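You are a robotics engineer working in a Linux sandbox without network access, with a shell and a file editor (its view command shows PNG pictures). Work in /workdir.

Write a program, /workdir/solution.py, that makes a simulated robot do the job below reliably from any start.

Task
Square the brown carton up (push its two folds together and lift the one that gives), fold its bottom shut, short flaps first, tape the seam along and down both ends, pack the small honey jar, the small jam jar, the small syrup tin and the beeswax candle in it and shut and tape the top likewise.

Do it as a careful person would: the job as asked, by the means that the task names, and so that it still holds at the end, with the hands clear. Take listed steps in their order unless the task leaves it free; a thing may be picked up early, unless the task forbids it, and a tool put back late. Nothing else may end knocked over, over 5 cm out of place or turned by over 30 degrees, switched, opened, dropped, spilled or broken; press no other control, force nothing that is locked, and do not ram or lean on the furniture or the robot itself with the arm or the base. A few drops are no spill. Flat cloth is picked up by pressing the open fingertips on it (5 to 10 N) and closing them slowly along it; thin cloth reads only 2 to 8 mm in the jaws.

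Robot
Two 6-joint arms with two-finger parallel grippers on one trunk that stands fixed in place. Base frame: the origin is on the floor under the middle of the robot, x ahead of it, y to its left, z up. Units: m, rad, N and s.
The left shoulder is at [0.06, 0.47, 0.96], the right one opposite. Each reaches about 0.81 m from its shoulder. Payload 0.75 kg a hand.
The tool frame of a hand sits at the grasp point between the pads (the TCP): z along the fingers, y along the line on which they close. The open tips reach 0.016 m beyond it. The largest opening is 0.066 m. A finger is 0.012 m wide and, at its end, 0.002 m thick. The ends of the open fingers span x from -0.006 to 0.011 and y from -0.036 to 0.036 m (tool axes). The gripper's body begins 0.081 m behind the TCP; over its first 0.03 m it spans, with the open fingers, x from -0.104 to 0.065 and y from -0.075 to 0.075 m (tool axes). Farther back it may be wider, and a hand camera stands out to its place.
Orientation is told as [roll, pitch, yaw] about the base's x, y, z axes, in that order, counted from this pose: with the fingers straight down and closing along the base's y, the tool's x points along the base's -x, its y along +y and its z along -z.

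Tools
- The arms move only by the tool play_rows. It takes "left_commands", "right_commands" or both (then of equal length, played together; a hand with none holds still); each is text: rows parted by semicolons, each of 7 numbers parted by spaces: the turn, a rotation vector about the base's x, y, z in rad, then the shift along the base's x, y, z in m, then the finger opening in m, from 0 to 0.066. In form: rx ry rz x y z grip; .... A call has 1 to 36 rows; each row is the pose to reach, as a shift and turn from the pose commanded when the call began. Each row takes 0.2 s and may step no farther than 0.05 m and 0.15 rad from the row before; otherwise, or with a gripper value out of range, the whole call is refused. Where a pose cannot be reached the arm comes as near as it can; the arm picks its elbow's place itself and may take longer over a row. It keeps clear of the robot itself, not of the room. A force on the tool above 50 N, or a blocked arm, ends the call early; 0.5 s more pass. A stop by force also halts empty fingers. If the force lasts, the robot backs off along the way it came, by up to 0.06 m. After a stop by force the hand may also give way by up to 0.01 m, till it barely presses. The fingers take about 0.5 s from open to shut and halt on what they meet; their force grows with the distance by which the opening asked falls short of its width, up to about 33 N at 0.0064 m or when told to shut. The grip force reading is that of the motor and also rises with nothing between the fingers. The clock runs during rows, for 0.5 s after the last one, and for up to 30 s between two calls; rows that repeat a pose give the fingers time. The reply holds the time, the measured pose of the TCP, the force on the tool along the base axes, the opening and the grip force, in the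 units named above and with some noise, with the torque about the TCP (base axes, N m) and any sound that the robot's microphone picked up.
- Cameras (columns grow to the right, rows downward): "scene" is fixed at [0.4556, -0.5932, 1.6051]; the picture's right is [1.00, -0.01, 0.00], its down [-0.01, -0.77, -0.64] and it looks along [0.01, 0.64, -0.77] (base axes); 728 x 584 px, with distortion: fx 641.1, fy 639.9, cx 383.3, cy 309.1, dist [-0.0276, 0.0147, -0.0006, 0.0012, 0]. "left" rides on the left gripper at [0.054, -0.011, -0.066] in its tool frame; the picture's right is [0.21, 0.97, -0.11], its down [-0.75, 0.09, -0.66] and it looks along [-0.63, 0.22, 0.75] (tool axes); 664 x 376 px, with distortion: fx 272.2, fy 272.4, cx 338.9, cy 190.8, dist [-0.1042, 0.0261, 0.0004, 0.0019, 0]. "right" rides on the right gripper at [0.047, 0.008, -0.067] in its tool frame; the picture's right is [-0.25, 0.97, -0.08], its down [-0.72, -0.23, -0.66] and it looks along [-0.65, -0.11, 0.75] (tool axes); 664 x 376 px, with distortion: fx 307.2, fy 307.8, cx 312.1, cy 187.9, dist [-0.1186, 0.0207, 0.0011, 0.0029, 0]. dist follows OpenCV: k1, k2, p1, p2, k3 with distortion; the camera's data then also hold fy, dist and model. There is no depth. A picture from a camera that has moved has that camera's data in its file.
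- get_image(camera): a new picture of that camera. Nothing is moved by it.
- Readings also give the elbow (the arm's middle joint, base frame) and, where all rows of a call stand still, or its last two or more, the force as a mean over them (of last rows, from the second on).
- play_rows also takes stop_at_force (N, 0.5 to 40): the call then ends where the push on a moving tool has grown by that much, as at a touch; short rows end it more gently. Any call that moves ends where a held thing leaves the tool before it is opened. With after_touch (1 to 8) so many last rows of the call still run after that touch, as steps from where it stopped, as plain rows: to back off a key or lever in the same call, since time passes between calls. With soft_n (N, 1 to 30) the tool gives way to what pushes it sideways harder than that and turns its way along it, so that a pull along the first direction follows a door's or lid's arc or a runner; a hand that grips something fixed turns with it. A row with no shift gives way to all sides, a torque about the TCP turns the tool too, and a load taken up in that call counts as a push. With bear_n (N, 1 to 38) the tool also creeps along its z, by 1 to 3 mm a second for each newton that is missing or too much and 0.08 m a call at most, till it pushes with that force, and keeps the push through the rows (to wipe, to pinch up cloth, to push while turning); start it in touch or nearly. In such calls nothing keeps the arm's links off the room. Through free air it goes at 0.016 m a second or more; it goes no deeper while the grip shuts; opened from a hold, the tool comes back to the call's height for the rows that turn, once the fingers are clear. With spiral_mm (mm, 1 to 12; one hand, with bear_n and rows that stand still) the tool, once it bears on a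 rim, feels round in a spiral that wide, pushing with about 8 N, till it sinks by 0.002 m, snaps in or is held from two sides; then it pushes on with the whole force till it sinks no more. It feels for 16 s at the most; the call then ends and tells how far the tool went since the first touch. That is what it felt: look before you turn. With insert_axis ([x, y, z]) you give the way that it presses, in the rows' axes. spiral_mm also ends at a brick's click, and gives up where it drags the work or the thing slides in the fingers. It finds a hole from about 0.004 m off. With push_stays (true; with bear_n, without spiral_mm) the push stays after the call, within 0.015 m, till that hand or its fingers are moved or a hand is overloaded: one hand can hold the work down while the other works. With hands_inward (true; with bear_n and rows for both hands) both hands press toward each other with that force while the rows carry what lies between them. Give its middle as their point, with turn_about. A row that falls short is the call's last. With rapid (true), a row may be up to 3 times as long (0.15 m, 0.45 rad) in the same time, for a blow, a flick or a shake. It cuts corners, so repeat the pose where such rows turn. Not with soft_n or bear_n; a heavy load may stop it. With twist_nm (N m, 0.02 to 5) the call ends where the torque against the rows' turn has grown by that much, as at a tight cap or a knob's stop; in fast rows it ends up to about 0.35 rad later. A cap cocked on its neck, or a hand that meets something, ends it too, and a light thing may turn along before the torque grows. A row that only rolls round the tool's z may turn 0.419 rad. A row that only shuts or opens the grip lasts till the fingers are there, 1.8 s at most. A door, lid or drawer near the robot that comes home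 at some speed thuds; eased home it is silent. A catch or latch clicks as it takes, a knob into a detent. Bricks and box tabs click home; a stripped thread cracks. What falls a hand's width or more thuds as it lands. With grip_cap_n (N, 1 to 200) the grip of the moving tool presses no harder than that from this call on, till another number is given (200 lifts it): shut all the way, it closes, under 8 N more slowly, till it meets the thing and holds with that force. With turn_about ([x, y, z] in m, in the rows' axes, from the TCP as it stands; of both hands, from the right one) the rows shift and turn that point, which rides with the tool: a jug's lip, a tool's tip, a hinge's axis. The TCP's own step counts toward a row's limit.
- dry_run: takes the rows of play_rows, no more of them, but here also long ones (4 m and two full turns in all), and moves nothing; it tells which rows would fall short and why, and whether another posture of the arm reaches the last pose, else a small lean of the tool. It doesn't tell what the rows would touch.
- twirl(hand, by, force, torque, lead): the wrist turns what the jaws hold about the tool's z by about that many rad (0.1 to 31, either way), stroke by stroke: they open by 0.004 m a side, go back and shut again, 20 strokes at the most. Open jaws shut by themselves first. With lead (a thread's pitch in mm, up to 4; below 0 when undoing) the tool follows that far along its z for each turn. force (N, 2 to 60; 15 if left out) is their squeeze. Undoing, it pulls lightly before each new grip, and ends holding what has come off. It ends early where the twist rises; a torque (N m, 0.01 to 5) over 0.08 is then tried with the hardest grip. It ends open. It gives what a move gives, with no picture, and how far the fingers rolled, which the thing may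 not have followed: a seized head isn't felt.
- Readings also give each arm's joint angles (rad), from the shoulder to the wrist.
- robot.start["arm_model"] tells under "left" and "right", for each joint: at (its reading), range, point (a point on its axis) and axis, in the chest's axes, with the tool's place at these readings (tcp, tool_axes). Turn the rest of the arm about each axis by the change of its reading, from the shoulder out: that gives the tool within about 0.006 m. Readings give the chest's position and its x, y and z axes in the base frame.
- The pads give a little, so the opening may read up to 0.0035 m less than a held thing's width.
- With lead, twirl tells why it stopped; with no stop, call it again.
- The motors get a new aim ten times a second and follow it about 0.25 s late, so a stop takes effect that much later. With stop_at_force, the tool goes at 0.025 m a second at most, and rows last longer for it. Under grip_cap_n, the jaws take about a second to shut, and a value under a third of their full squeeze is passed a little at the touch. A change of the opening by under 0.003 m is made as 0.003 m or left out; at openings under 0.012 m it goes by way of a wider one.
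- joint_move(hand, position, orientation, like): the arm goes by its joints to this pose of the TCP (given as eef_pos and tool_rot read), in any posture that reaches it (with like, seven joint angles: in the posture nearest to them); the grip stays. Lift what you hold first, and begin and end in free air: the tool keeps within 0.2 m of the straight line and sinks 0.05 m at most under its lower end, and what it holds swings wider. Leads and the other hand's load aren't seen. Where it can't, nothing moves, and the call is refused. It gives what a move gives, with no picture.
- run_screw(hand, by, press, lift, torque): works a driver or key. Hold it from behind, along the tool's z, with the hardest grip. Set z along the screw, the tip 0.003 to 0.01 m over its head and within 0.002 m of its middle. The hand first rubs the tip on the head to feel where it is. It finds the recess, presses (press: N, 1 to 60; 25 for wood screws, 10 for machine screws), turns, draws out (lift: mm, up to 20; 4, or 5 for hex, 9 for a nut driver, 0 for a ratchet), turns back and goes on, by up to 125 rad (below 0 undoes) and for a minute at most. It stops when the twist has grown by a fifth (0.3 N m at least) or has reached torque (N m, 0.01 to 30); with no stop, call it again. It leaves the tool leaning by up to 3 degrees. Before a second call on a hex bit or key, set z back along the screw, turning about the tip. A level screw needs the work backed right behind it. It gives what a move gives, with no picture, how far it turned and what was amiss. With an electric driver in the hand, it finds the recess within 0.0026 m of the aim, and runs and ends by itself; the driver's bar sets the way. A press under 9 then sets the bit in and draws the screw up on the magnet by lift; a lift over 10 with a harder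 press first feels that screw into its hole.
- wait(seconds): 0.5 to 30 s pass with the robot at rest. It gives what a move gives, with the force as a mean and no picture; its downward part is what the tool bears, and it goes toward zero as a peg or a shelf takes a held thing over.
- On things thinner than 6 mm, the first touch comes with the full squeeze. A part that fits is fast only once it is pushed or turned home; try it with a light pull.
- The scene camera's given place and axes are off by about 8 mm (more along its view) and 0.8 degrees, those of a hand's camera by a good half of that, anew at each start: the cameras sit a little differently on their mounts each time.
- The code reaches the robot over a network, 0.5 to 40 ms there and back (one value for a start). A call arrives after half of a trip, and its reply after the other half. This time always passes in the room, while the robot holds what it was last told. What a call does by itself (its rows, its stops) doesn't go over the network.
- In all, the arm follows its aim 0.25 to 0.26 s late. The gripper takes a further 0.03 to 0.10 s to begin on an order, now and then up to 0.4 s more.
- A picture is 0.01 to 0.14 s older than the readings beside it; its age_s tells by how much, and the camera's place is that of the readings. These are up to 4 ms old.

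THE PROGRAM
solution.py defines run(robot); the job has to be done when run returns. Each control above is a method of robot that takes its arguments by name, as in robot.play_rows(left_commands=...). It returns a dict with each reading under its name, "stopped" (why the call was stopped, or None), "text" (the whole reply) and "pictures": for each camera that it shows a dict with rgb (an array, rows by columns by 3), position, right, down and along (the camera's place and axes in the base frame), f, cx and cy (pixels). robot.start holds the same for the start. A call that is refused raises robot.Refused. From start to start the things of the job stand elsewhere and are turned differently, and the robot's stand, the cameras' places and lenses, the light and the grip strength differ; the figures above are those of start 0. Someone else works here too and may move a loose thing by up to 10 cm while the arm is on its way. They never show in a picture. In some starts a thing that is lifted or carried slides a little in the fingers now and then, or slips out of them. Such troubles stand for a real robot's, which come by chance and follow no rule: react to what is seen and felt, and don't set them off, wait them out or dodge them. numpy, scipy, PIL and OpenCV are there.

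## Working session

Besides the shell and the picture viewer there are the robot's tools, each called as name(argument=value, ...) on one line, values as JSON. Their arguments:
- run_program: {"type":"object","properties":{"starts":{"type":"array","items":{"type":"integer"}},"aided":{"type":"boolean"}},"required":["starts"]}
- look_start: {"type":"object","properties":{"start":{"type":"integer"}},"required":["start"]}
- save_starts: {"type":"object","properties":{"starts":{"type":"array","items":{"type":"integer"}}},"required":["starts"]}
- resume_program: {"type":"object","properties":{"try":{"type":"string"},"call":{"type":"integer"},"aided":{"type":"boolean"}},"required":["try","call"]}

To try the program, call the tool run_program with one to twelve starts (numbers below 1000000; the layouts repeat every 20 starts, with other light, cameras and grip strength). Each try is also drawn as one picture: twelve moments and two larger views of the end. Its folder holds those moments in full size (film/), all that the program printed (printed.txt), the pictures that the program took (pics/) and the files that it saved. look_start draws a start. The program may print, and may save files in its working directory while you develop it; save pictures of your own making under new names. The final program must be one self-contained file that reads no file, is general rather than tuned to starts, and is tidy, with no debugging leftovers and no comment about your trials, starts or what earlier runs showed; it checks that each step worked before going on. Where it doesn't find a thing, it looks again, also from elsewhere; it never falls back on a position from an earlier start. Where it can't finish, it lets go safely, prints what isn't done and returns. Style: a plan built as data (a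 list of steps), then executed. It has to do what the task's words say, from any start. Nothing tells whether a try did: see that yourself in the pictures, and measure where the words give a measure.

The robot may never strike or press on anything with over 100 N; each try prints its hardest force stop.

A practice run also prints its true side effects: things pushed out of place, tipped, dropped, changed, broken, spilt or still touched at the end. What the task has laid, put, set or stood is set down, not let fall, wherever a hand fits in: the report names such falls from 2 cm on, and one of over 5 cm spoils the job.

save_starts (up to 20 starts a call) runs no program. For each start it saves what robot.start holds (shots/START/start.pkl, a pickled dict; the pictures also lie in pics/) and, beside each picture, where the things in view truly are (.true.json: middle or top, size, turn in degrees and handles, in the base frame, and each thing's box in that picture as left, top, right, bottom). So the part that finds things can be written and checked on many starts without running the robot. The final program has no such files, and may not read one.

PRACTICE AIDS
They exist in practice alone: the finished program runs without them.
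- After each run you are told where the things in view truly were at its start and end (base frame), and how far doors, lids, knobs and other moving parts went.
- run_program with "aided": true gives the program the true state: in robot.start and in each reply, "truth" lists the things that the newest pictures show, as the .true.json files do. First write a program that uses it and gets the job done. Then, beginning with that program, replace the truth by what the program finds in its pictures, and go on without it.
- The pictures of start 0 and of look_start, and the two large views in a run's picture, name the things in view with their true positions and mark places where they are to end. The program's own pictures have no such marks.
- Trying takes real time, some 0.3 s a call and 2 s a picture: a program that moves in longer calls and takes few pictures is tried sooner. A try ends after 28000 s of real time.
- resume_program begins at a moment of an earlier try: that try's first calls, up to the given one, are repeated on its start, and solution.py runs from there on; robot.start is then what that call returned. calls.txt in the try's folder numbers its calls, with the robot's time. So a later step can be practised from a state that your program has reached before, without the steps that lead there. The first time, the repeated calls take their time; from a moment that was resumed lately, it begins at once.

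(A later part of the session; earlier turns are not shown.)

```bash
cd /workdir/dev; grep "^flared\|^guess\|^put\|^MARK\|^first\|^off" ../runs/096_start213/notes.txt | cut -c1-130 | tr '\n' ';'; cp ../solution.py old/sol_096_aided.py; sed -n 1,75p p2_flat.py; sed -n 195,275p p3_things.py
```

```text
guess (-1,0,0) yaw1 sh0/2 fl(0,0,0,0)/(0,0,1,0) dz-1;flared L(-76,-3,114) e(1,0,-2) F(-8,8,0) R(77,2,110) e(0,0,-5) F(16,12,-1) kb=90 kt=-8 fb=90 ft=-8 lb=90 lw=89 rb=90;MARK flare call 8 t=464.0;guess (-13,-27,0) yaw12 sh2/2 fl(-15,0,-15,0)/(-8,0,-20,0) dz-1;guess (0,0,0) yaw0 sh2/2 fl(-8,0,-20,0)/(-8,0,-20,0) dz-1;guess (0,-2,0) yaw-1 sh2/2 fl(-8,0,-20,0)/(-8,0,-20,0) dz-1;put honey jar (-1,-1,0);MARK pack:a:0 call 43 t=516.3;guess (0,0,0) yaw0 sh2/2 fl(-8,0,-20,0)/(-8,0,-20,0) dz-1;put jam jar (-2,-1,0);MARK pack:b:1 call 70 t=567.4;guess (0,0,0) yaw0 sh2/2 fl(-8,0,-20,0)/(-8,0,-20,0) dz-1;put syrup tin (0,3,0);MARK pack:c:2 call 89 t=597.6;guess (0,0,0) yaw0 sh2/2 fl(-8,0,-20,0)/(-8,0,-20,0) dz-1;guess (0,0,0) yaw0 sh2/2 fl(-8,0,-20,0)/(-8,0,-20,0) dz-1;guess (-4,1,0) yaw0 sh2/1 fl(-8,0,-20,0)/(-8,0,-20,0) dz-1;put candle (-1,2,-2);MARK pack:d:3 call 122 t=650.4;guess (0,0,0) yaw0 sh1/1 fl(-8,0,-20,0)/(-8,0,-20,0) dz-1;guess (1,3,0) yaw1 sh1/1 fl(-8,0,-20,0)/(-8,0,-20,0) dz-1;guess (0,0,0) yaw0 sh1/1 fl(-8,0,-20,0)/(-8,0,-20,0) dz-1;first L(35,93,104) e(6,4,0) F(-8,10,4) R(94,-45,104) e(1,-4,-4) F(1,-2,2) kb=90 kt=-20 fb=90 ft=-8 lb=90 lt=28 lw=88 rb=90;first L(28,63,47) e(2,-1,5) F(2,-3,7) R(93,-44,104) e(-2,1,-3) F(-1,0,2) kb=90 kt=-20 fb=90 ft=-9 lb=90 lt=99 lw=88 rb=90;first L(4,96,19) e(2,-11,10) F(-4,-1,4) R(89,-40,104) e(-9,11,-1) F(-9,3,2) kb=90 kt=-20 fb=90 ft=-9 lb=90 lt=148 lw=88 rb=90;first L(3,98,18) e(2,-16,15) F(10,-17,12) R(88,-40,104) e(-10,12,-1) F(-8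,4,1) kb=90 kt=-20 fb=90 ft=-10 lb=90 lt=149 lw=88 rb=90;off L(29,68,93) e(1,0,-3) F(-1,2,-6) R(89,-39,104) e(-6,6,-3) F(-17,-10,-2) kb=90 kt=-20 fb=90 ft=-9 lb=90 lt=81 lw=89 rb=90;MARK fold_first:top call 148 t=693.5;guess (7,-3,0) yaw-0 sh0/1 fl(0,84,0,0)/(-8,81,-20,0) dz-1;MARK across call 154 t=701.8;MARK fold_long:top call 173 t=759.7;guess (9,1,0) yaw-0 sh1/1 fl(50,87,50,87)/(53,88,45,88) dz-1;guess (-1,0,0) yaw-0 sh1/1 fl(53,88,45,88)/(53,88,45,88) dz-1;MARK aslant call 187 t=783.2;MARK gun call 197 t=806.7;guess (0,0,0) yaw0 sh1/1 fl(53,88,45,88)/(53,88,45,88) dz-1;MARK start call 209 t=837.4;MARK laid call 226 t=891.8;put tape gun (-1,-1,-3);guess (-1,-7,0) yaw0 sh1/1 fl(90,90,90,90)/(90,90,90,90) dz-1;MARK tape:top call 237 t=917.3;

def cardness(tones):
    """How much the tones look like card that faces up, from 0 to 1."""
    off = (tones - CARD_TONE) / vec(0.035, 0.04, 0.25)
    return np.exp(-0.5 * np.sum(off * off, axis=-1) ** 2)


def greyness(tones):
    """Whether the tones may be the robot's own."""
    return np.hypot(tones[..., 0], tones[..., 1]) < 0.15


def lattice(*axes):
    return np.stack(np.meshgrid(*axes, indexing="ij"), -1)


def adjust(unknowns, misses, rounds=2):
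    """Robust least squares, in place. Unknowns are (values, expected values, spreads); misses count in their spreads."""
    for _ in range(rounds):
        base, slopes = misses(), []
        for values, _, spreads in unknowns:
            for i, spread in enumerate(spreads):
                values[i] += spread * 1e-3
                slopes.append((misses() - base) * 1e3)
                values[i] -= spread * 1e-3
        slopes = np.array(slopes)
        weighted = slopes / (1 + (2 * base) ** 2)
        drift = np.concatenate([(values - expected) / spreads for values, expected, spreads in unknowns])
        steps = np.linalg.solve(weighted @ slopes.T + np.eye(len(drift)), -weighted @ base - drift)
        for values, _, spreads in unknowns:
            values += steps[:len(values)] * spreads
            steps = steps[len(values):]


# ---------------------------------------------------------------- the flat carton, and calibration on it

TABLE_GUESS = 0.74
ARM_SPREAD = np.r_[np.radians([1, 0.5, 0.5, 3, 2, 2, 0.5, 0.5, 0.5]), 0.003, 0.003, 0.003]
HAND_CAMERA_SPREAD = np.r_[0.003, 0.003, 0.006, [rad(0.3)] * 3]
SCENE_CAMERA_SPREAD = np.r_[0.005, 0.005, 0.01, [rad(0.5)] * 3]


def flat_outline():
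    """Points on the upper edges of the flat carton and the ways out from them, in the frame of its lowest wall."""
    edges = [((-0.045, -0.29), (0.045, -0.29), -Y), ((-0.045, 0.12), (0.045, 0.12), Y)]
    for s in (-1, 1):
        edges += [((0.137 * s, -0.28), (0.137 * s, -0.06), X * s), ((0.1333 * s, -0.04), (0.1333 * s, 0.11), X * s),
                  ((0.06 * s, -0.288), (0.128 * s, -0.288), -Y), ((0.06 * s, 0.118), (0.125 * s, 0.118), Y),
                  ((0.06 * s, -0.052), (0.128 * s, -0.052), Y)]
    points = [(x, y, np.interp(y, (-0.29, -0.051, -0.049, 0.12), (0.0131, 0.0134, 0.013, 0.0077)), *out)
              for a, b, out in edges for x, y in np.linspace(a, b, round(norm(np.subtract(a, b)) / 0.012) + 1)]
    return np.hsplit(np.array(points), 2)


def table_frame(place):
    x, y, z, yaw = place
    return Pose((x, y, z), rotv(Z * yaw))


def across(view, points, along, out):
    """Pixels of edge points, and unit steps in the picture across the edge toward its outside."""
    pose = view.pose
    pixels = view.project(points, pose)
    run = view.project(points + along * 1e-4, pose) - pixels
    normals = run[:, ::-1] * (1, -1) / (np.linalg.norm(run, axis=1, keepdims=True) + 1e-12)
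    outward = np.sum((view.project(points + out * 1e-4, pose) - pixels) * normals, axis=1, keepdims=True)
    return pixels, normals * np.sign(outward)


def learn_cast(camera, views):
    """The card is the one large patch of even light brown ahead of the robot; its tone tells the camera's cast."""
    grid = lattice(np.arange(0.25, 0.65, 0.01), np.arange(-0.3, 0.3, 0.01), [TABLE_GUESS]).reshape(-1, 3)
    samples = []
    for view in views:
    def search(self, thing, allowed=True):
        scores, yaws = self.scores(thing)
        scores = np.where(allowed, scores, -1)
        cell = np.unravel_index(scores.argmax(), scores.shape)
        return scores[cell], np.r_[self.grid[cell], yaws[cell]]


def contrasts(colours):
    """Colours on a scale on which a change of hue counts for more than one of brightness."""
    roots = np.sqrt(colours)
    return roots - 0.6 * roots.mean(axis=-1, keepdims=True)


def strongest_edges(view, points, along, out, reach):
    """For each edge point: the sharpest change of colour across it within reach, the step across, and the change."""
    pixels, normals = across(view, points, along, out)
    span = reach * view.focus[0] / np.linalg.norm(points - view.pose.p, axis=1) + 2
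    offsets = np.arange(-math.ceil(span.max()) - 1, math.ceil(span.max()) + 1.1, 0.5)
    colours = contrasts(view.colours(pixels[:, None] + offsets[:, None] * normals[:, None]))
    change = np.linalg.norm(colours[:, 4:] - colours[:, :-4], axis=2)
    offsets = offsets[2:-2]
    best = (change * np.exp(-0.5 * (offsets / span[:, None]) ** 2) * (np.abs(offsets) <= span[:, None])).argmax(axis=1)
    found = pixels + offsets[best, None] * normals
    return found, normals, span, change[np.arange(len(best)), best] * view.shows(pixels) * view.shows(found)


def thing_edges(view, thing, frame, reach):
    rows = np.vstack([part.outline(frame.inv() @ view.pose.p) for part in thing.parts if part.shows])
    points, along, out = np.hsplit(rows, 3)
    found, normals, span, change = strongest_edges(view, frame @ points, along @ frame.R.T, out @ frame.R.T, reach)
    good = change > 0.5
    return points[good], found[good], (normals / (1 + span / 2)[:, None])[good]


def refine(thing, views, place, reaches):
    """Fits the place to the thing's edges; returns how many edge points agree with it."""
    def misses():
        frame = table_frame(place)
        return np.concatenate([np.sum((view.project(frame @ points, pose) - found) * weights, axis=1)
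                               for view, pose, (points, found, weights) in zip(views, poses, edges)])

    poses, expected = [view.pose for view in views], place.copy()
    for reach in reaches:
        edges = [thing_edges(view, thing, table_frame(place), reach) for view in views]
        adjust([(place, expected, vec(0.02, 0.02, 0.0005, 0.5 if len(thing.yaws) > 1 else 1e-4))], misses)
    return np.sum(np.exp(-(2 * misses()) ** 2))


def locate(thing, votes, allowed=True):
    """Finds the thing in the votes' views; tells whether it is there."""
    score, place = votes.search(thing, allowed)
    thing.score = score
    if score < 0.58:
        return False
    if thing.parts:
        views = [view for view in votes.views if view.holds(view.project(place[:3] + Z * 0.03))]
        views = sorted(views, key=lambda view: norm(view.pose.p - place[:3]) / view.focus[0])[:8]
        thing.support = refine(thing, views, place, (0.004, 0.002, 0.001))
    thing.place = place
    return True


def bare_table(votes, flat):
    """Where the views agree on bare table top, in the tone that it has round the flat carton, or on card."""
    rim = flat @ (ring(1, 0, count=60) * (0.2, 0.28, 0) - Y * 0.085)
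    samples = np.vstack([view.tones(pixels[view.holds(pixels)]) for view in votes.views for pixels in [view.project(rim)]])
    wood = np.median(samples[~greyness(samples)], axis=0)
    bare, seen = 0, 0
    for view in votes.views:
        pixels = view.project(votes.grid)
        tones = view.tones(pixels)
        other = np.any(list(colour_classes(tones).values()), axis=0) | greyness(tones)
        strength = tones[..., :2] @ wood[:2] / (wood[:2] @ wood[:2])
        alike = ((np.linalg.norm(tones[..., :2] - strength[..., None] * wood[:2], axis=-1) < 0.05)
                 & (strength > 0.55) & (strength < 1.35) & (np.abs(tones[..., 2] - wood[2]) < 0.55))
        alike |= cardness(tones) > 0.5
        bare = bare + (view.shows(pixels) & alike)
        seen = seen + (view.shows(pixels) & (alike | ~other))
    return (bare >= 3) & (bare > 0.6 * seen)
```

```bash
cd /workdir/dev; wc -l p*.py dj.py; cat p1_sight.py p2_flat.py
```

```text
   302 p0_core.py
    73 p1_sight.py
   152 p2_flat.py
   300 p3_things.py
    85 p4_carton.py
    87 p5_robot.py
   311 p6_work.py
   524 p7_job.py
    14 plot.py
   113 dj.py
  1961 total


# ---------------------------------------------------------------- cameras

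CARD_TONE = vec(0.19, 0.31, 0.15)


class Camera:
    """A camera, and what is learnt about it: how it truly sits and in what tone it shows the card."""

    def __init__(self, name, arm=None):
        self.name, self.arm = name, arm
        self.errors = np.zeros(6)
        self.cast = np.zeros(3)


class View:
    """One picture, and where it was taken from."""

    def __init__(self, camera, picture):
        self.camera = camera
        u, _, v = np.linalg.svd(np.column_stack([picture["right"], picture["down"], picture["along"]]))
        self.mount = Pose(picture["position"], u @ v)
        if camera.arm:
            self.mount, self.q = camera.arm.reading.inv() @ self.mount, camera.arm.q
        self.focus = vec(picture["f"], picture.get("fy", picture["f"]))
        self.centre = vec(picture["cx"], picture["cy"])
        self.lens = np.array(picture.get("dist", np.zeros(5)), float)
        self.rgb = np.asarray(picture["rgb"])
        self.smooth = cv2.GaussianBlur(self.rgb.astype(np.float32), (0, 0), 0.8)
        self.size = vec(*self.rgb.shape[1::-1])
        self.free = None

    @property
    def pose(self):
        arm, errors = self.camera.arm, self.camera.errors
        holder = arm.place(self.q) @ TIP.inv() if arm else Pose()
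        return holder @ self.mount @ Pose(errors[:3], rotv(errors[3:]))

    def project(self, points, pose=None):
        """Pixels of the points; far outside the picture for those beside or behind the camera."""
        local = (pose or self.pose).inv() @ points
        ahead = local[..., 2] > 0.4 * np.linalg.norm(local, axis=-1)
        x, y = np.moveaxis(local[..., :2] / np.where(ahead, local[..., 2], 1.0)[..., None], -1, 0)
        k1, k2, p1, p2, k3 = self.lens
        r = x * x + y * y
        swell = 1 + r * (k1 + r * (k2 + r * k3))
        bent = np.stack([x * swell + 2 * p1 * x * y + p2 * (r + 2 * x * x),
                         y * swell + 2 * p2 * x * y + p1 * (r + 2 * y * y)], -1)
        return np.where(ahead[..., None], bent * self.focus + self.centre, -1e4)

    def holds(self, pixels):
        return np.all((pixels > 2) & (pixels < self.size - 3), axis=-1)

    def shows(self, pixels):
        """Whether the pixels lie in the picture and off the robot, which is the grey that reaches in from its border."""
        if self.free is None:
            tones = self.tones(lattice(*map(np.arange, self.size)))
            grey = (greyness(tones) & (tones[..., 2] < 0.15)).astype(np.uint8)
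            _, patches = cv2.connectedComponents(np.pad(cv2.morphologyEx(grey, cv2.MORPH_OPEN, np.ones((5, 5))), 1, constant_values=1))
            self.free = cv2.dilate((patches == patches[0, 0]).astype(np.uint8), np.ones((7, 7)))[1:-1, 1:-1] == 0
        return self.free[tuple(np.moveaxis(np.clip(pixels + 0.5, 0, self.size - 1).astype(int), -1, 0))]

    def colours(self, pixels):
        flat = pixels.reshape(-1, 2).astype(np.float32)
        rows = np.resize(flat, (len(flat) // 256 + 1, 256, 2))
        colours = cv2.remap(self.smooth, rows, None, cv2.INTER_LINEAR, borderMode=cv2.BORDER_REPLICATE)
        return colours.reshape(-1, 3)[:len(flat)].reshape(*pixels.shape[:-1], 3)

    def tones(self, pixels):
        """Logs of red over green, of green over blue and of the brightness, without the camera's cast."""
        red, green, blue = np.moveaxis(np.log(self.colours(pixels) + 4), -1, 0)
        return np.stack([red - green, green - blue, green - math.log(128)], -1) - self.camera.cast


def cardness(tones):
    """How much the tones look like card that faces up, from 0 to 1."""
    off = (tones - CARD_TONE) / vec(0.035, 0.04, 0.25)
    return np.exp(-0.5 * np.sum(off * off, axis=-1) ** 2)


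def greyness(tones):
    """Whether the tones may be the robot's own."""
    return np.hypot(tones[..., 0], tones[..., 1]) < 0.15


def lattice(*axes):
    return np.stack(np.meshgrid(*axes, indexing="ij"), -1)


def adjust(unknowns, misses, rounds=2):
    """Robust least squares, in place. Unknowns are (values, expected values, spreads); misses count in their spreads."""
    for _ in range(rounds):
        base, slopes = misses(), []
        for values, _, spreads in unknowns:
            for i, spread in enumerate(spreads):
                values[i] += spread * 1e-3
                slopes.append((misses() - base) * 1e3)
                values[i] -= spread * 1e-3
        slopes = np.array(slopes)
        weighted = slopes / (1 + (2 * base) ** 2)
        drift = np.concatenate([(values - expected) / spreads for values, expected, spreads in unknowns])
        steps = np.linalg.solve(weighted @ slopes.T + np.eye(len(drift)), -weighted @ base - drift)
        for values, _, spreads in unknowns:
            values += steps[:len(values)] * spreads
            steps = steps[len(values):]


# ---------------------------------------------------------------- the flat carton, and calibration on it

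TABLE_GUESS = 0.74
ARM_SPREAD = np.r_[np.radians([1, 0.5, 0.5, 3, 2, 2, 0.5, 0.5, 0.5]), 0.003, 0.003, 0.003]
HAND_CAMERA_SPREAD = np.r_[0.003, 0.003, 0.006, [rad(0.3)] * 3]
SCENE_CAMERA_SPREAD = np.r_[0.005, 0.005, 0.01, [rad(0.5)] * 3]


def flat_outline():
    """Points on the upper edges of the flat carton and the ways out from them, in the frame of its lowest wall."""
    edges = [((-0.045, -0.29), (0.045, -0.29), -Y), ((-0.045, 0.12), (0.045, 0.12), Y)]
    for s in (-1, 1):
        edges += [((0.137 * s, -0.28), (0.137 * s, -0.06), X * s), ((0.1333 * s, -0.04), (0.1333 * s, 0.11), X * s),
                  ((0.06 * s, -0.288), (0.128 * s, -0.288), -Y), ((0.06 * s, 0.118), (0.125 * s, 0.118), Y),
                  ((0.06 * s, -0.052), (0.128 * s, -0.052), Y)]
    points = [(x, y, np.interp(y, (-0.29, -0.051, -0.049, 0.12), (0.0131, 0.0134, 0.013, 0.0077)), *out)
              for a, b, out in edges for x, y in np.linspace(a, b, round(norm(np.subtract(a, b)) / 0.012) + 1)]
    return np.hsplit(np.array(points), 2)


def table_frame(place):
    x, y, z, yaw = place
    return Pose((x, y, z), rotv(Z * yaw))


def across(view, points, along, out):
    """Pixels of edge points, and unit steps in the picture across the edge toward its outside."""
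    pose = view.pose
    pixels = view.project(points, pose)
    run = view.project(points + along * 1e-4, pose) - pixels
    normals = run[:, ::-1] * (1, -1) / (np.linalg.norm(run, axis=1, keepdims=True) + 1e-12)
    outward = np.sum((view.project(points + out * 1e-4, pose) - pixels) * normals, axis=1, keepdims=True)
    return pixels, normals * np.sign(outward)


def learn_cast(camera, views):
    """The card is the one large patch of even light brown ahead of the robot; its tone tells the camera's cast."""
    grid = lattice(np.arange(0.25, 0.65, 0.01), np.arange(-0.3, 0.3, 0.01), [TABLE_GUESS]).reshape(-1, 3)
    samples = []
    for view in views:
        pixels = view.project(grid)
        samples.append(view.tones(pixels[view.holds(pixels)]) + camera.cast - CARD_TONE)
    samples = np.vstack(samples)
    samples = samples[np.all(np.abs(samples) < (0.17, 0.15, 0.3), axis=1)]
    if len(samples) < 100:
        return False
    scaled = samples / (0.012, 0.012, 0.12)
    crowd = max((np.sum((scaled - trial) ** 2, axis=1) < 1 for trial in scaled[::len(scaled) // 100]), key=np.sum)
    camera.cast = samples[crowd].mean(axis=0)
    return crowd.sum() > 80


def rough_flat(views):
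    """Slides and turns the flat carton's rectangle over a map of where the pictures show card."""
    cell = 0.01
    grid = lattice(np.arange(0.1, 0.85, cell), np.arange(-0.55, 0.55, cell), [TABLE_GUESS + 0.01])[:, :, 0]
    card, seen = np.zeros(grid.shape[:2]), np.zeros(grid.shape[:2])
    for view in views:
        pixels = view.project(grid)
        tones = view.tones(pixels)
        shown = view.holds(pixels) & ~greyness(tones)
        card += shown * cardness(tones)
        seen += shown
    votes = (card - 0.4 * seen) / (seen + 1)
    window = lattice(np.arange(-26, 27) * cell, np.arange(-26, 27) * cell, [0])[:, :, 0]
    best = (-1, None)
    for yaw in range(-88, 90, 4):
        inside = np.all(np.abs(window @ spin(Z, yaw)) < (0.135, 0.205, 1), axis=-1)
        score = cv2.filter2D(votes, -1, inside / inside.sum(), borderType=cv2.BORDER_CONSTANT)
        if score.max() > best[0]:
            middle = grid[np.unravel_index(score.argmax(), score.shape)]
            best = (score.max(), np.r_[middle + spin(Z, yaw) @ vec(0, 0.085, -0.01), rad(yaw)])
    return best


def flat_edges(view, frame, reach):
    """Where the card ends in the picture, within reach of each point of the outline."""
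    points, out = flat_outline()
    world, out = frame @ points, out @ frame.R.T
    pixels, normals = across(view, world, np.cross(out, Z), out)
    scale = np.sum((view.project(world + out * 1e-3) - pixels) * normals, axis=1) / 1e-3
    offsets = np.linspace(-1, 1, 61) * (reach * scale + 5)[:, None]
    line = pixels[:, None] + offsets[..., None] * normals[:, None]
    tones = view.tones(line)
    card = cardness(tones) * view.holds(line)
    end = np.cumsum(card - 0.5, axis=1).argmax(axis=1)
    rough = line[np.arange(len(line)), end]
    close = rough[:, None] + np.arange(-3.5, 3.6, 0.25)[:, None] * normals[:, None]
    light = np.exp(view.tones(close)[..., 2])
    drop = light[:, :-4] - light[:, 4:]
    found = close[np.arange(len(line)), drop.argmax(axis=1) + 2]
    beyond = found[:, None] + vec(3, 5, 8)[:, None] * normals[:, None]
    good = (view.holds(pixels) & view.holds(beyond).all(axis=1) & (end > 5) & (end < 58) & (drop.max(axis=1) > 0.04)
            & (cardness(view.tones(found - 4 * normals)) > 0.5) & ~greyness(view.tones(beyond)).any(axis=1) & (scale > 250))
    if reach > 0.008:
        good &= np.abs(points[:, 1] + 0.052) > 1e-4
    cut_face = np.sum((view.project(world - Z * 0.004) - pixels) * normals, axis=1).clip(0)
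    return points[good], found[good], (normals / np.hypot(1.5 + reach * scale / 2, cut_face)[:, None])[good]


def calibrate(views, place, reaches=(0.06, 0.04, 0.02, 0.01, 0.005, 0.002, 0.0, 0.0)):
    """Fits the arms' and cameras' errors and the flat carton's place to its outline in all the views."""
    unknowns = [(place, np.r_[place[:2], TABLE_GUESS, place[3]], vec(0.1, 0.1, 0.01, 0.5))]
    for camera in dict.fromkeys(view.camera for view in views):
        unknowns.append((camera.errors, 0, HAND_CAMERA_SPREAD if camera.arm else SCENE_CAMERA_SPREAD))
        if camera.arm:
            unknowns.append((camera.arm.errors, 0, ARM_SPREAD))

    def misses():
        frame = table_frame(place)
        return np.concatenate([np.sum((view.project(frame @ points) - found) * weights, axis=1)
                               for view, (points, found, weights) in zip(views, edges)])

    for reach in reaches:
        edges = [flat_edges(view, table_frame(place), reach) for view in views]
        adjust(unknowns, misses)
    return edges, misses()
```

```bash
cd /workdir/dev; cat p3_things.py p4_carton.py
```

```text
# ---------------------------------------------------------------- loose things

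def colour_classes(tones):
    redness, yellowness, light = np.moveaxis(tones, -1, 0)
    return {"red": redness - 0.5 * yellowness > 0.5,
            "yellow": (redness + yellowness + 0.6 * light.clip(0) > 0.95) & (yellowness > redness) & (redness > 0),
            "green": (redness < -0.13) & (yellowness > 0.05),
            "white": greyness(tones) & (light > 0.15)}


def ring(radius, height, x=0.0, y=0.0, count=12):
    angles = np.arange(count) * 2 * np.pi / count
    return np.column_stack([x + radius * np.cos(angles), y + radius * np.sin(angles), np.full(count, height)])


def stroke(start, end, count=8):
    return np.linspace(start, end, count)


class Solid:
    """A box; with a radius, grown by that much round its upright edges."""

    def __init__(self, pose, half, radius=0.0):
        self.pose, self.half, self.radius = pose, np.array(half, float), radius

    def distance(self, points):
        x, y, z = np.moveaxis(np.abs((points - self.pose.p) @ self.pose.R) - self.half, -1, 0)
        return self.corner(self.corner(x, y) - self.radius, z)

    @staticmethod
    def corner(a, b):
        return np.where((a > 0) & (b > 0), np.hypot(a, b), np.maximum(a, b))


class Part:
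    """An upright part of a thing: a box of size (length, width), or a cylinder of size (diameter,)."""

    def __init__(self, size, low, high, x=0.0, y=0.0, shows=True):
        self.size, self.low, self.high, self.middle, self.shows = size, low, high, vec(x, y, 0), shows
        if len(size) == 1:
            self.corners = ring(size[0] * 0.503, 0, x, y, 28)
        else:
            ends = self.middle + vec(*size, 0) / 2 * [(1, 1, 0), (-1, 1, 0), (-1, -1, 0), (1, -1, 0), (1, 1, 0)]
            self.corners = np.vstack([stroke(a, b, round(norm(b - a) / 0.006) + 1)[1:] for a, b in zip(ends, ends[1:])])

    def solid(self, frame):
        pose, height = frame @ Pose(self.middle + Z * (self.low + self.high) / 2), self.high - self.low
        if len(self.size) == 1:
            return Solid(pose, (0, 0, height / 2), self.size[0] / 2)
        return Solid(pose, vec(*self.size, height) / 2)

    def outline(self, eye):
        """Points on the edges that show from the eye, each with the ways along the edge and out from it."""
        along = np.roll(self.corners, -1, axis=0) - self.corners
        middles = self.corners + along / 2
        along /= np.linalg.norm(along, axis=1, keepdims=True)
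        out = np.cross(along, Z)
        facing = np.sum((eye - middles) * out, axis=1) > 0
        rows = [np.hstack([middles + Z * self.high, along, out])[facing | (eye[2] > self.high)],
                np.hstack([middles + Z * self.low, along, out])[facing | (eye[2] < self.low)]]
        for i in np.flatnonzero(facing != np.roll(facing, 1)):
            rows += [np.r_[self.corners[i] + Z * z, Z, out[i]] for z in np.arange(self.low + 0.004, self.high - 0.002, 0.006)]
        return np.vstack(rows)


class Thing:
    """Something that stands on the table. Probes (colour, weight, points) find it; its parts' edges place it exactly."""

    def __init__(self, name, probes, parts=(), yaws=(0,), rim=None):
        self.name, self.probes, self.parts, self.yaws, self.rim = name, probes, parts, yaws, rim
        self.place = None

    @property
    def frame(self):
        return table_frame(self.place)

    def solids(self):
        return [part.solid(self.frame) for part in self.parts]


class Leaflet(Thing):
    """The leaning board; its place is the middle of its lower edge."""

    def solids(self):
        return [Solid(self.frame @ Pose(R=spin(Y, 36)) @ Pose((0.05, 0, 0.165)), (0.05, 0.22, 0.165))]


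class Item(Thing):
    """Something to pack. Its first part is its body; the rim is that of the part which shows most from above."""

    weight, vantage = 1.3, Pose(Z * -0.08)

    def __init__(self, name, colour, top_weight, parts, yaws=(0,), rim=0):
        probes = [(colour, 0.4, ring(0.018, 0.03)), (colour, top_weight, ring(0.014, 0.062)), (colour, -0.3, ring(0.045, 0.03))]
        super().__init__(name, probes, parts, yaws, parts[rim])
        size, self.height = parts[0].size, parts[-1].high
        self.is_round = len(size) == 1
        self.balls = vec(*((side * (size[0] - size[-1]) * 0.6, 0, z, size[-1] / 2)
                           for side in (-1, 1) for z in (size[-1] / 2, self.height - size[-1] / 2)))

    def grips(self):
        """Ways to hold it: the fingertips' pose in its frame, its width there, and a cost."""
        turns = range(0, 360, 15 if self.is_round else 90)
        return [(Pose(Z * (self.rim.high - 0.01), aim(turn, tilt, roll)) @ TIP, self.parts[0].size[0 if turn % 180 else -1],
                 abs(tilt - 15) / 100 + roll / 1000 + 0.1 * (turn % 180 and not self.is_round))
                for turn in turns for tilt in (5, 15, 22, 30, 42) for roll in (0, 180)]


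class Gun(Thing):
    """The tape gun; x runs from the handle to the nose, z is up as it lies."""

    weight, vantage = 4.4, Pose((0.04, 0, -0.08), spin(Y, 28))
    is_round, handle, roller, plate = False, vec(-0.05, -0.0168, 0.029), vec(0.1415, -0.0505, 0.029), vec(0.1, -0.03, 0)
    balls = vec(*((x, -0.0168, 0.029, 0.018) for x in np.linspace(-0.14, -0.04, 5)), *np.c_[ring(0.027, 0.029, 0.037, 0.0095, 6), [0.03] * 6],
                (0.105, -0.03, 0.029, 0.029), (0.1415, -0.0505, 0.015, 0.014), (0.1415, -0.0505, 0.042, 0.014))

    def __init__(self):
        super().__init__(
            "tape gun",
            [("red", 0.35, ring(0.026, 0.055, 0.037, 0.0095)), ("yellow", 0.3, ring(0.045, 0.055, 0.037, 0.0095)),
             ("red", 0.35, stroke((-0.145, -0.0168, 0.03), (-0.04, -0.0168, 0.03)))],
            [Part((0.12, 0.022), 0.013, 0.045, -0.0935, -0.0168), Part((0.106,), 0.005, 0.053, 0.037, 0.0095),
             Part((0.073,), 0.053, 0.054, 0.037, 0.0095), Part((0.075, 0.07), 0, 0.056, 0.116, -0.03, shows=False)],
            range(0, 360, 5))

    def grips(self):
        return [(Pose(self.handle, aim(turn, 0, 180)) @ TIP, 0.022, abs(turn) / 20) for turn in (0, 6, -6, 11, -11)]

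    def sagged(self, degrees):
        return Pose(self.handle, spin(Y, degrees)) @ Pose(-self.handle)


def make_things():
    honey = Item("honey jar", "yellow", -0.3, [Part((0.052,), 0.001, 0.054), Part((0.049,), 0.060, 0.068)], rim=1)
    jam = Item("jam jar", "red", -0.3, [Part((0.052,), 0.001, 0.048), Part((0.049,), 0.054, 0.062)], rim=1)
    tin = Item("syrup tin", "green", 0.2, [Part((0.052, 0.036), 0.001, 0.062), Part((0.02,), 0.066, 0.071)], range(0, 180, 10))
    candle = Item("candle", "yellow", 0.2, [Part((0.0448,), 0.001, 0.055)])
    leaflet = Leaflet("leaflet", [("white", 1.0, stroke((0.015, -0.2, 0.01), (0.015, 0.2, 0.01), 40)),
                                  ("white", -1.0, stroke((-0.012, -0.2, 0.0), (-0.012, 0.2, 0.0), 40)),
                                  ("white", -0.3, stroke((0.01, -0.225, 0.01), (0.01, 0.225, 0.01), 2))], yaws=range(-60, 61, 3))
    return (honey, jam, tin, candle), Gun(), leaflet


class Votes:
    """Maps of the table that tell, for a height over it, what the views agree on there."""

    CELL = 0.003

    def __init__(self, views, level, low=(0.14, -0.78), high=(0.92, 0.78)):
        self.views, self.maps = views, {}
        self.grid = lattice(*(np.arange(a, b, self.CELL) for a, b in zip(low, high)), [level])[:, :, 0]

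    def layer(self, height):
        """The share of each colour, and under "edge" the way that edges run, as a complex number of twice their angle."""
        if height not in self.maps:
            sums, seen = {}, 0
            for view in self.views:
                pixels = view.project((self.grid + Z * height).astype(np.float32))
                (ux, vx), (uy, vy) = (np.moveaxis(np.gradient(pixels, axis=axis), -1, 0) for axis in (0, 1))
                weight = np.sqrt(np.abs(ux * vy - uy * vx)).clip(0, 2) / 2 * view.shows(pixels)
                colours = contrasts(view.colours(pixels))
                slope = np.gradient(colours, axis=0) + 1j * np.gradient(colours, axis=1)
                found = dict(colour_classes(view.tones(pixels)),
                             edge=np.sum(slope ** 2, axis=2) / (np.sum(np.abs(slope) ** 2, axis=2) + 0.04))
                sums = {name: sums.get(name, 0) + weight * value for name, value in found.items()}
                seen = seen + weight
            self.maps[height] = {name: np.pad(value / np.maximum(seen, 0.5 + len(self.views) / 10), 80) for name, value in sums.items()}
        return self.maps[height]

    def clear_of(self, solids, margin):
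        return np.all([solid.distance(self.grid + Z * 0.03) > margin for solid in solids], axis=0)

    def gather(self, name, points, factors):
        votes, (rows, columns) = self.layer(points[0, 2])[name], self.grid.shape[:2]
        shifts = np.round(points[:, :2] / self.CELL).astype(int) + 80
        return sum(votes[i:i + rows, j:j + columns] * factor for (i, j), factor in zip(shifts, factors)).real / len(points)

    def scores(self, thing):
        """For each cell, how well the thing fits there, and at which yaw."""
        if thing not in self.maps:
            best, yaws = np.full(self.grid.shape[:2], -1.0), np.zeros(self.grid.shape[:2])
            for yaw in thing.yaws:
                turn = spin(Z, yaw).T
                score = sum(self.gather(colour, points @ turn, itertools.repeat(weight)) for colour, weight, points in thing.probes)
                if thing.rim:
                    points, _, out = np.hsplit(thing.rim.outline(Z)[:len(thing.rim.corners)], 3)
                    score = score + self.gather("edge", points @ turn, (out @ turn @ (1, -1j, 0)) ** 2)
                yaws[score > best] = rad(yaw)
                best = np.maximum(best, score)
            self.maps[thing] = best, yaws
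        return self.maps[thing]

    def search(self, thing, allowed=True):
        scores, yaws = self.scores(thing)
        scores = np.where(allowed, scores, -1)
        cell = np.unravel_index(scores.argmax(), scores.shape)
        return scores[cell], np.r_[self.grid[cell], yaws[cell]]


def contrasts(colours):
    """Colours on a scale on which a change of hue counts for more than one of brightness."""
    roots = np.sqrt(colours)
    return roots - 0.6 * roots.mean(axis=-1, keepdims=True)


def strongest_edges(view, points, along, out, reach):
    """For each edge point: the sharpest change of colour across it within reach, the step across, and the change."""
    pixels, normals = across(view, points, along, out)
    span = reach * view.focus[0] / np.linalg.norm(points - view.pose.p, axis=1) + 2
    offsets = np.arange(-math.ceil(span.max()) - 1, math.ceil(span.max()) + 1.1, 0.5)
    colours = contrasts(view.colours(pixels[:, None] + offsets[:, None] * normals[:, None]))
    change = np.linalg.norm(colours[:, 4:] - colours[:, :-4], axis=2)
    offsets = offsets[2:-2]
    best = (change * np.exp(-0.5 * (offsets / span[:, None]) ** 2) * (np.abs(offsets) <= span[:, None])).argmax(axis=1)
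    found = pixels + offsets[best, None] * normals
    return found, normals, span, change[np.arange(len(best)), best] * view.shows(pixels) * view.shows(found)


def thing_edges(view, thing, frame, reach):
    rows = np.vstack([part.outline(frame.inv() @ view.pose.p) for part in thing.parts if part.shows])
    points, along, out = np.hsplit(rows, 3)
    found, normals, span, change = strongest_edges(view, frame @ points, along @ frame.R.T, out @ frame.R.T, reach)
    good = change > 0.5
    return points[good], found[good], (normals / (1 + span / 2)[:, None])[good]


def refine(thing, views, place, reaches):
    """Fits the place to the thing's edges; returns how many edge points agree with it."""
    def misses():
        frame = table_frame(place)
        return np.concatenate([np.sum((view.project(frame @ points, pose) - found) * weights, axis=1)
                               for view, pose, (points, found, weights) in zip(views, poses, edges)])

    poses, expected = [view.pose for view in views], place.copy()
    for reach in reaches:
        edges = [thing_edges(view, thing, table_frame(place), reach) for view in views]
        adjust([(place, expected, vec(0.02, 0.02, 0.0005, 0.5 if len(thing.yaws) > 1 else 1e-4))], misses)
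    return np.sum(np.exp(-(2 * misses()) ** 2))


def locate(thing, votes, allowed=True):
    """Finds the thing in the votes' views; tells whether it is there."""
    score, place = votes.search(thing, allowed)
    thing.score = score
    if score < 0.58:
        return False
    if thing.parts:
        views = [view for view in votes.views if view.holds(view.project(place[:3] + Z * 0.03))]
        views = sorted(views, key=lambda view: norm(view.pose.p - place[:3]) / view.focus[0])[:8]
        thing.support = refine(thing, views, place, (0.004, 0.002, 0.001))
    thing.place = place
    return True


def bare_table(votes, flat):
    """Where the views agree on bare table top, in the tone that it has round the flat carton, or on card."""
    rim = flat @ (ring(1, 0, count=60) * (0.2, 0.28, 0) - Y * 0.085)
    samples = np.vstack([view.tones(pixels[view.holds(pixels)]) for view in votes.views for pixels in [view.project(rim)]])
    wood = np.median(samples[~greyness(samples)], axis=0)
    bare, seen = 0, 0
    for view in votes.views:
        pixels = view.project(votes.grid)
        tones = view.tones(pixels)
        other = np.any(list(colour_classes(tones).values()), axis=0) | greyness(tones)
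        strength = tones[..., :2] @ wood[:2] / (wood[:2] @ wood[:2])
        alike = ((np.linalg.norm(tones[..., :2] - strength[..., None] * wood[:2], axis=-1) < 0.05)
                 & (strength > 0.55) & (strength < 1.35) & (np.abs(tones[..., 2] - wood[2]) < 0.55))
        alike |= cardness(tones) > 0.5
        bare = bare + (view.shows(pixels) & alike)
        seen = seen + (view.shows(pixels) & (alike | ~other))
    return (bare >= 3) & (bare > 0.6 * seen)


def best_run(values):
    """First and last index of the stretch with the greatest sum."""
    sums = np.r_[0, np.cumsum(values)]
    end = np.argmax(sums - np.minimum.accumulate(sums))
    return np.argmin(sums[:end + 1]), end - 1


def find_table(votes, flat):
    """The table as the rectangle that holds most bare top and least else, and the spots on it that are surely table."""
    bare = bare_table(votes, flat)
    gains, points = np.where(bare[::2, ::2], 1.0, -0.7).ravel(), votes.grid[::2, ::2].reshape(-1, 3) - flat.p
    best = (0, None)
    for yaw in range(-44, 45):
        cells = np.round((points @ spin(Z, yaw))[:, :2] / 0.01).astype(int) + 150
        limits = np.array([(140, 160), (130, 160)])
        for axis in (1, 0, 1, 0):
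            band = (cells[:, 1 - axis] >= limits[1 - axis, 0]) & (cells[:, 1 - axis] <= limits[1 - axis, 1])
            profile = np.bincount(cells[band, axis], gains[band])
            limits[axis] = best_run(profile - 1e-6)
        gain = profile[limits[0, 0]:limits[0, 1] + 1].sum()
        if gain > best[0]:
            middle = flat.p + spin(Z, yaw) @ vec(*(limits.mean(axis=1) - 150) * 0.01, -0.4)
            best = (gain, Solid(Pose(middle, spin(Z, yaw)), (*(np.ptp(limits, axis=1) + 1) * 0.005, 0.4)))
    sure = (cv2.blur(bare.astype(float), (31, 31)) > 0.7) & (best[1].distance(votes.grid - Z * 0.1) < -0.055)
    return best[1], votes.grid[::5, ::5][sure[::5, ::5]]


# ---------------------------------------------------------------- the opened carton

HALF_WIDTH, HALF_LENGTH, HALF_HEIGHT, FLAP, CARD = 0.0868, 0.1218, 0.0505, 0.0866, 0.0035
SHORT_HINGE = 0.0467
LONG_FLAPS, SHORT_FLAPS = [0, 2], [1, 3]


class Carton:
    """The opened carton. Its frame is at its middle, y along the seam and z toward the flaps that are worked on.

    Sides 0 to 3 face +x, +y, -x and -y. A flap's angle counts inward from upright.
    """

    def __init__(self, place):
        self.place = np.array(place, float)
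        self.shear = np.zeros(1)
        self.flaps = np.zeros(4)
        self.lying = False
        self.on_flaps = True

    @property
    def frame(self):
        return table_frame(self.place) @ self.tipped(0 if self.lying else 90)

    def tipped(self, degrees):
        """Its frame over the table when it is raised so far from lying on its near wall."""
        side, end = HALF_WIDTH * math.cos(self.shear[0]) + CARD / 2, HALF_HEIGHT + (FLAP if self.on_flaps else CARD / 2)
        return Pose(Z * (side * math.cos(rad(degrees)) + end * math.sin(rad(degrees))), spin(Y, degrees - 90))

    @property
    def skew(self):
        """How far the shear has shifted the far wall."""
        return HALF_WIDTH * vec(math.cos(self.shear[0]) - 1, math.sin(self.shear[0]), 0)

    def hinge(self, side):
        """The middle of a flap's hinge, half the hinge as a vector, and the way inward."""
        across_carton = HALF_WIDTH * vec(math.cos(self.shear[0]), math.sin(self.shear[0]), 0)
        middle, half = (across_carton, Y * HALF_LENGTH) if side in LONG_FLAPS else (Y * HALF_LENGTH, -across_carton)
        sign = 1 if side < 2 else -1
        height = HALF_HEIGHT if side in LONG_FLAPS else SHORT_HINGE
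        return middle * sign + Z * height, half * sign, unit(np.cross(Z, half * sign))

    def on_flap(self, side, degrees, reach, off=0.0, along=0.0):
        """A point off the outer face of a flap at this angle, that far from its hinge."""
        middle, half, inward = self.hinge(side)
        c, s = math.cos(rad(degrees)), math.sin(rad(degrees))
        return middle + unit(half) * along + reach * (c * Z + s * inward) + off * (s * Z - c * inward)

    def grip(self, side, degrees, end, tilt, roll=0):
        """The fingertips' pose that pinches a long flap from the left (1) or right (-1), at its very end if no short flap stands there."""
        hinge = Pose(self.hinge(side)[0], spin(Y, degrees * (side - 1)))
        return hinge @ Pose((0, end * (0.09 if self.flaps[2 - end] > 1 else 0.045), 0.057), aim(-90 * end, tilt, roll))

    def flap_through(self, side, point):
        """The angle of the flap whose outer face touches the point, and the point's distance from the hinge."""
        middle, _, inward = self.hinge(side)
        across_hinge, up = (point - middle) @ inward, (point - middle)[2]
        reach = math.hypot(across_hinge, up)
        return deg(math.atan2(across_hinge, up) + 0.003 / reach), reach

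    def resistance(self, side, point, extra=0.0):
        """The force at this point that bends the flap from where it rests to there."""
        angle, reach = self.flap_through(side, point)
        rest = deg(self.flaps[side])
        torque = np.interp(angle, (rest, 15 + rest + abs(rest) / 2), (0, 0.28 if side in LONG_FLAPS else 0.2)) + extra
        return (self.on_flap(side, angle, 0, -1) - self.on_flap(side, angle, 0)) * torque / reach

    def panels(self):
        """Walls, then flaps, each as its middle and two half sides in the base frame."""
        walls, flaps = [], []
        depth = HALF_HEIGHT + FLAP * self.on_flaps
        for side, angle in enumerate(self.flaps):
            middle, half, inward = self.hinge(side)
            up = Z * (middle[2] + depth - 0.004 * (self.on_flaps and side in SHORT_FLAPS)) / 2
            out = (math.cos(angle) * Z + math.sin(angle) * inward) * FLAP / 2
            walls.append((middle - up, half, up))
            flaps.append((middle + out, half - unit(half) * 0.0038, out))
        frame = self.frame
        return np.array(walls + flaps) @ frame.R.T + np.outer((1, 0, 0), frame.p)

    def solids(self):
        return [Solid(Pose(middle, np.column_stack([unit(a), unit(b), unit(np.cross(a, b))])), (norm(a), norm(b), CARD / 2))
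                for middle, a, b in self.panels()]
```

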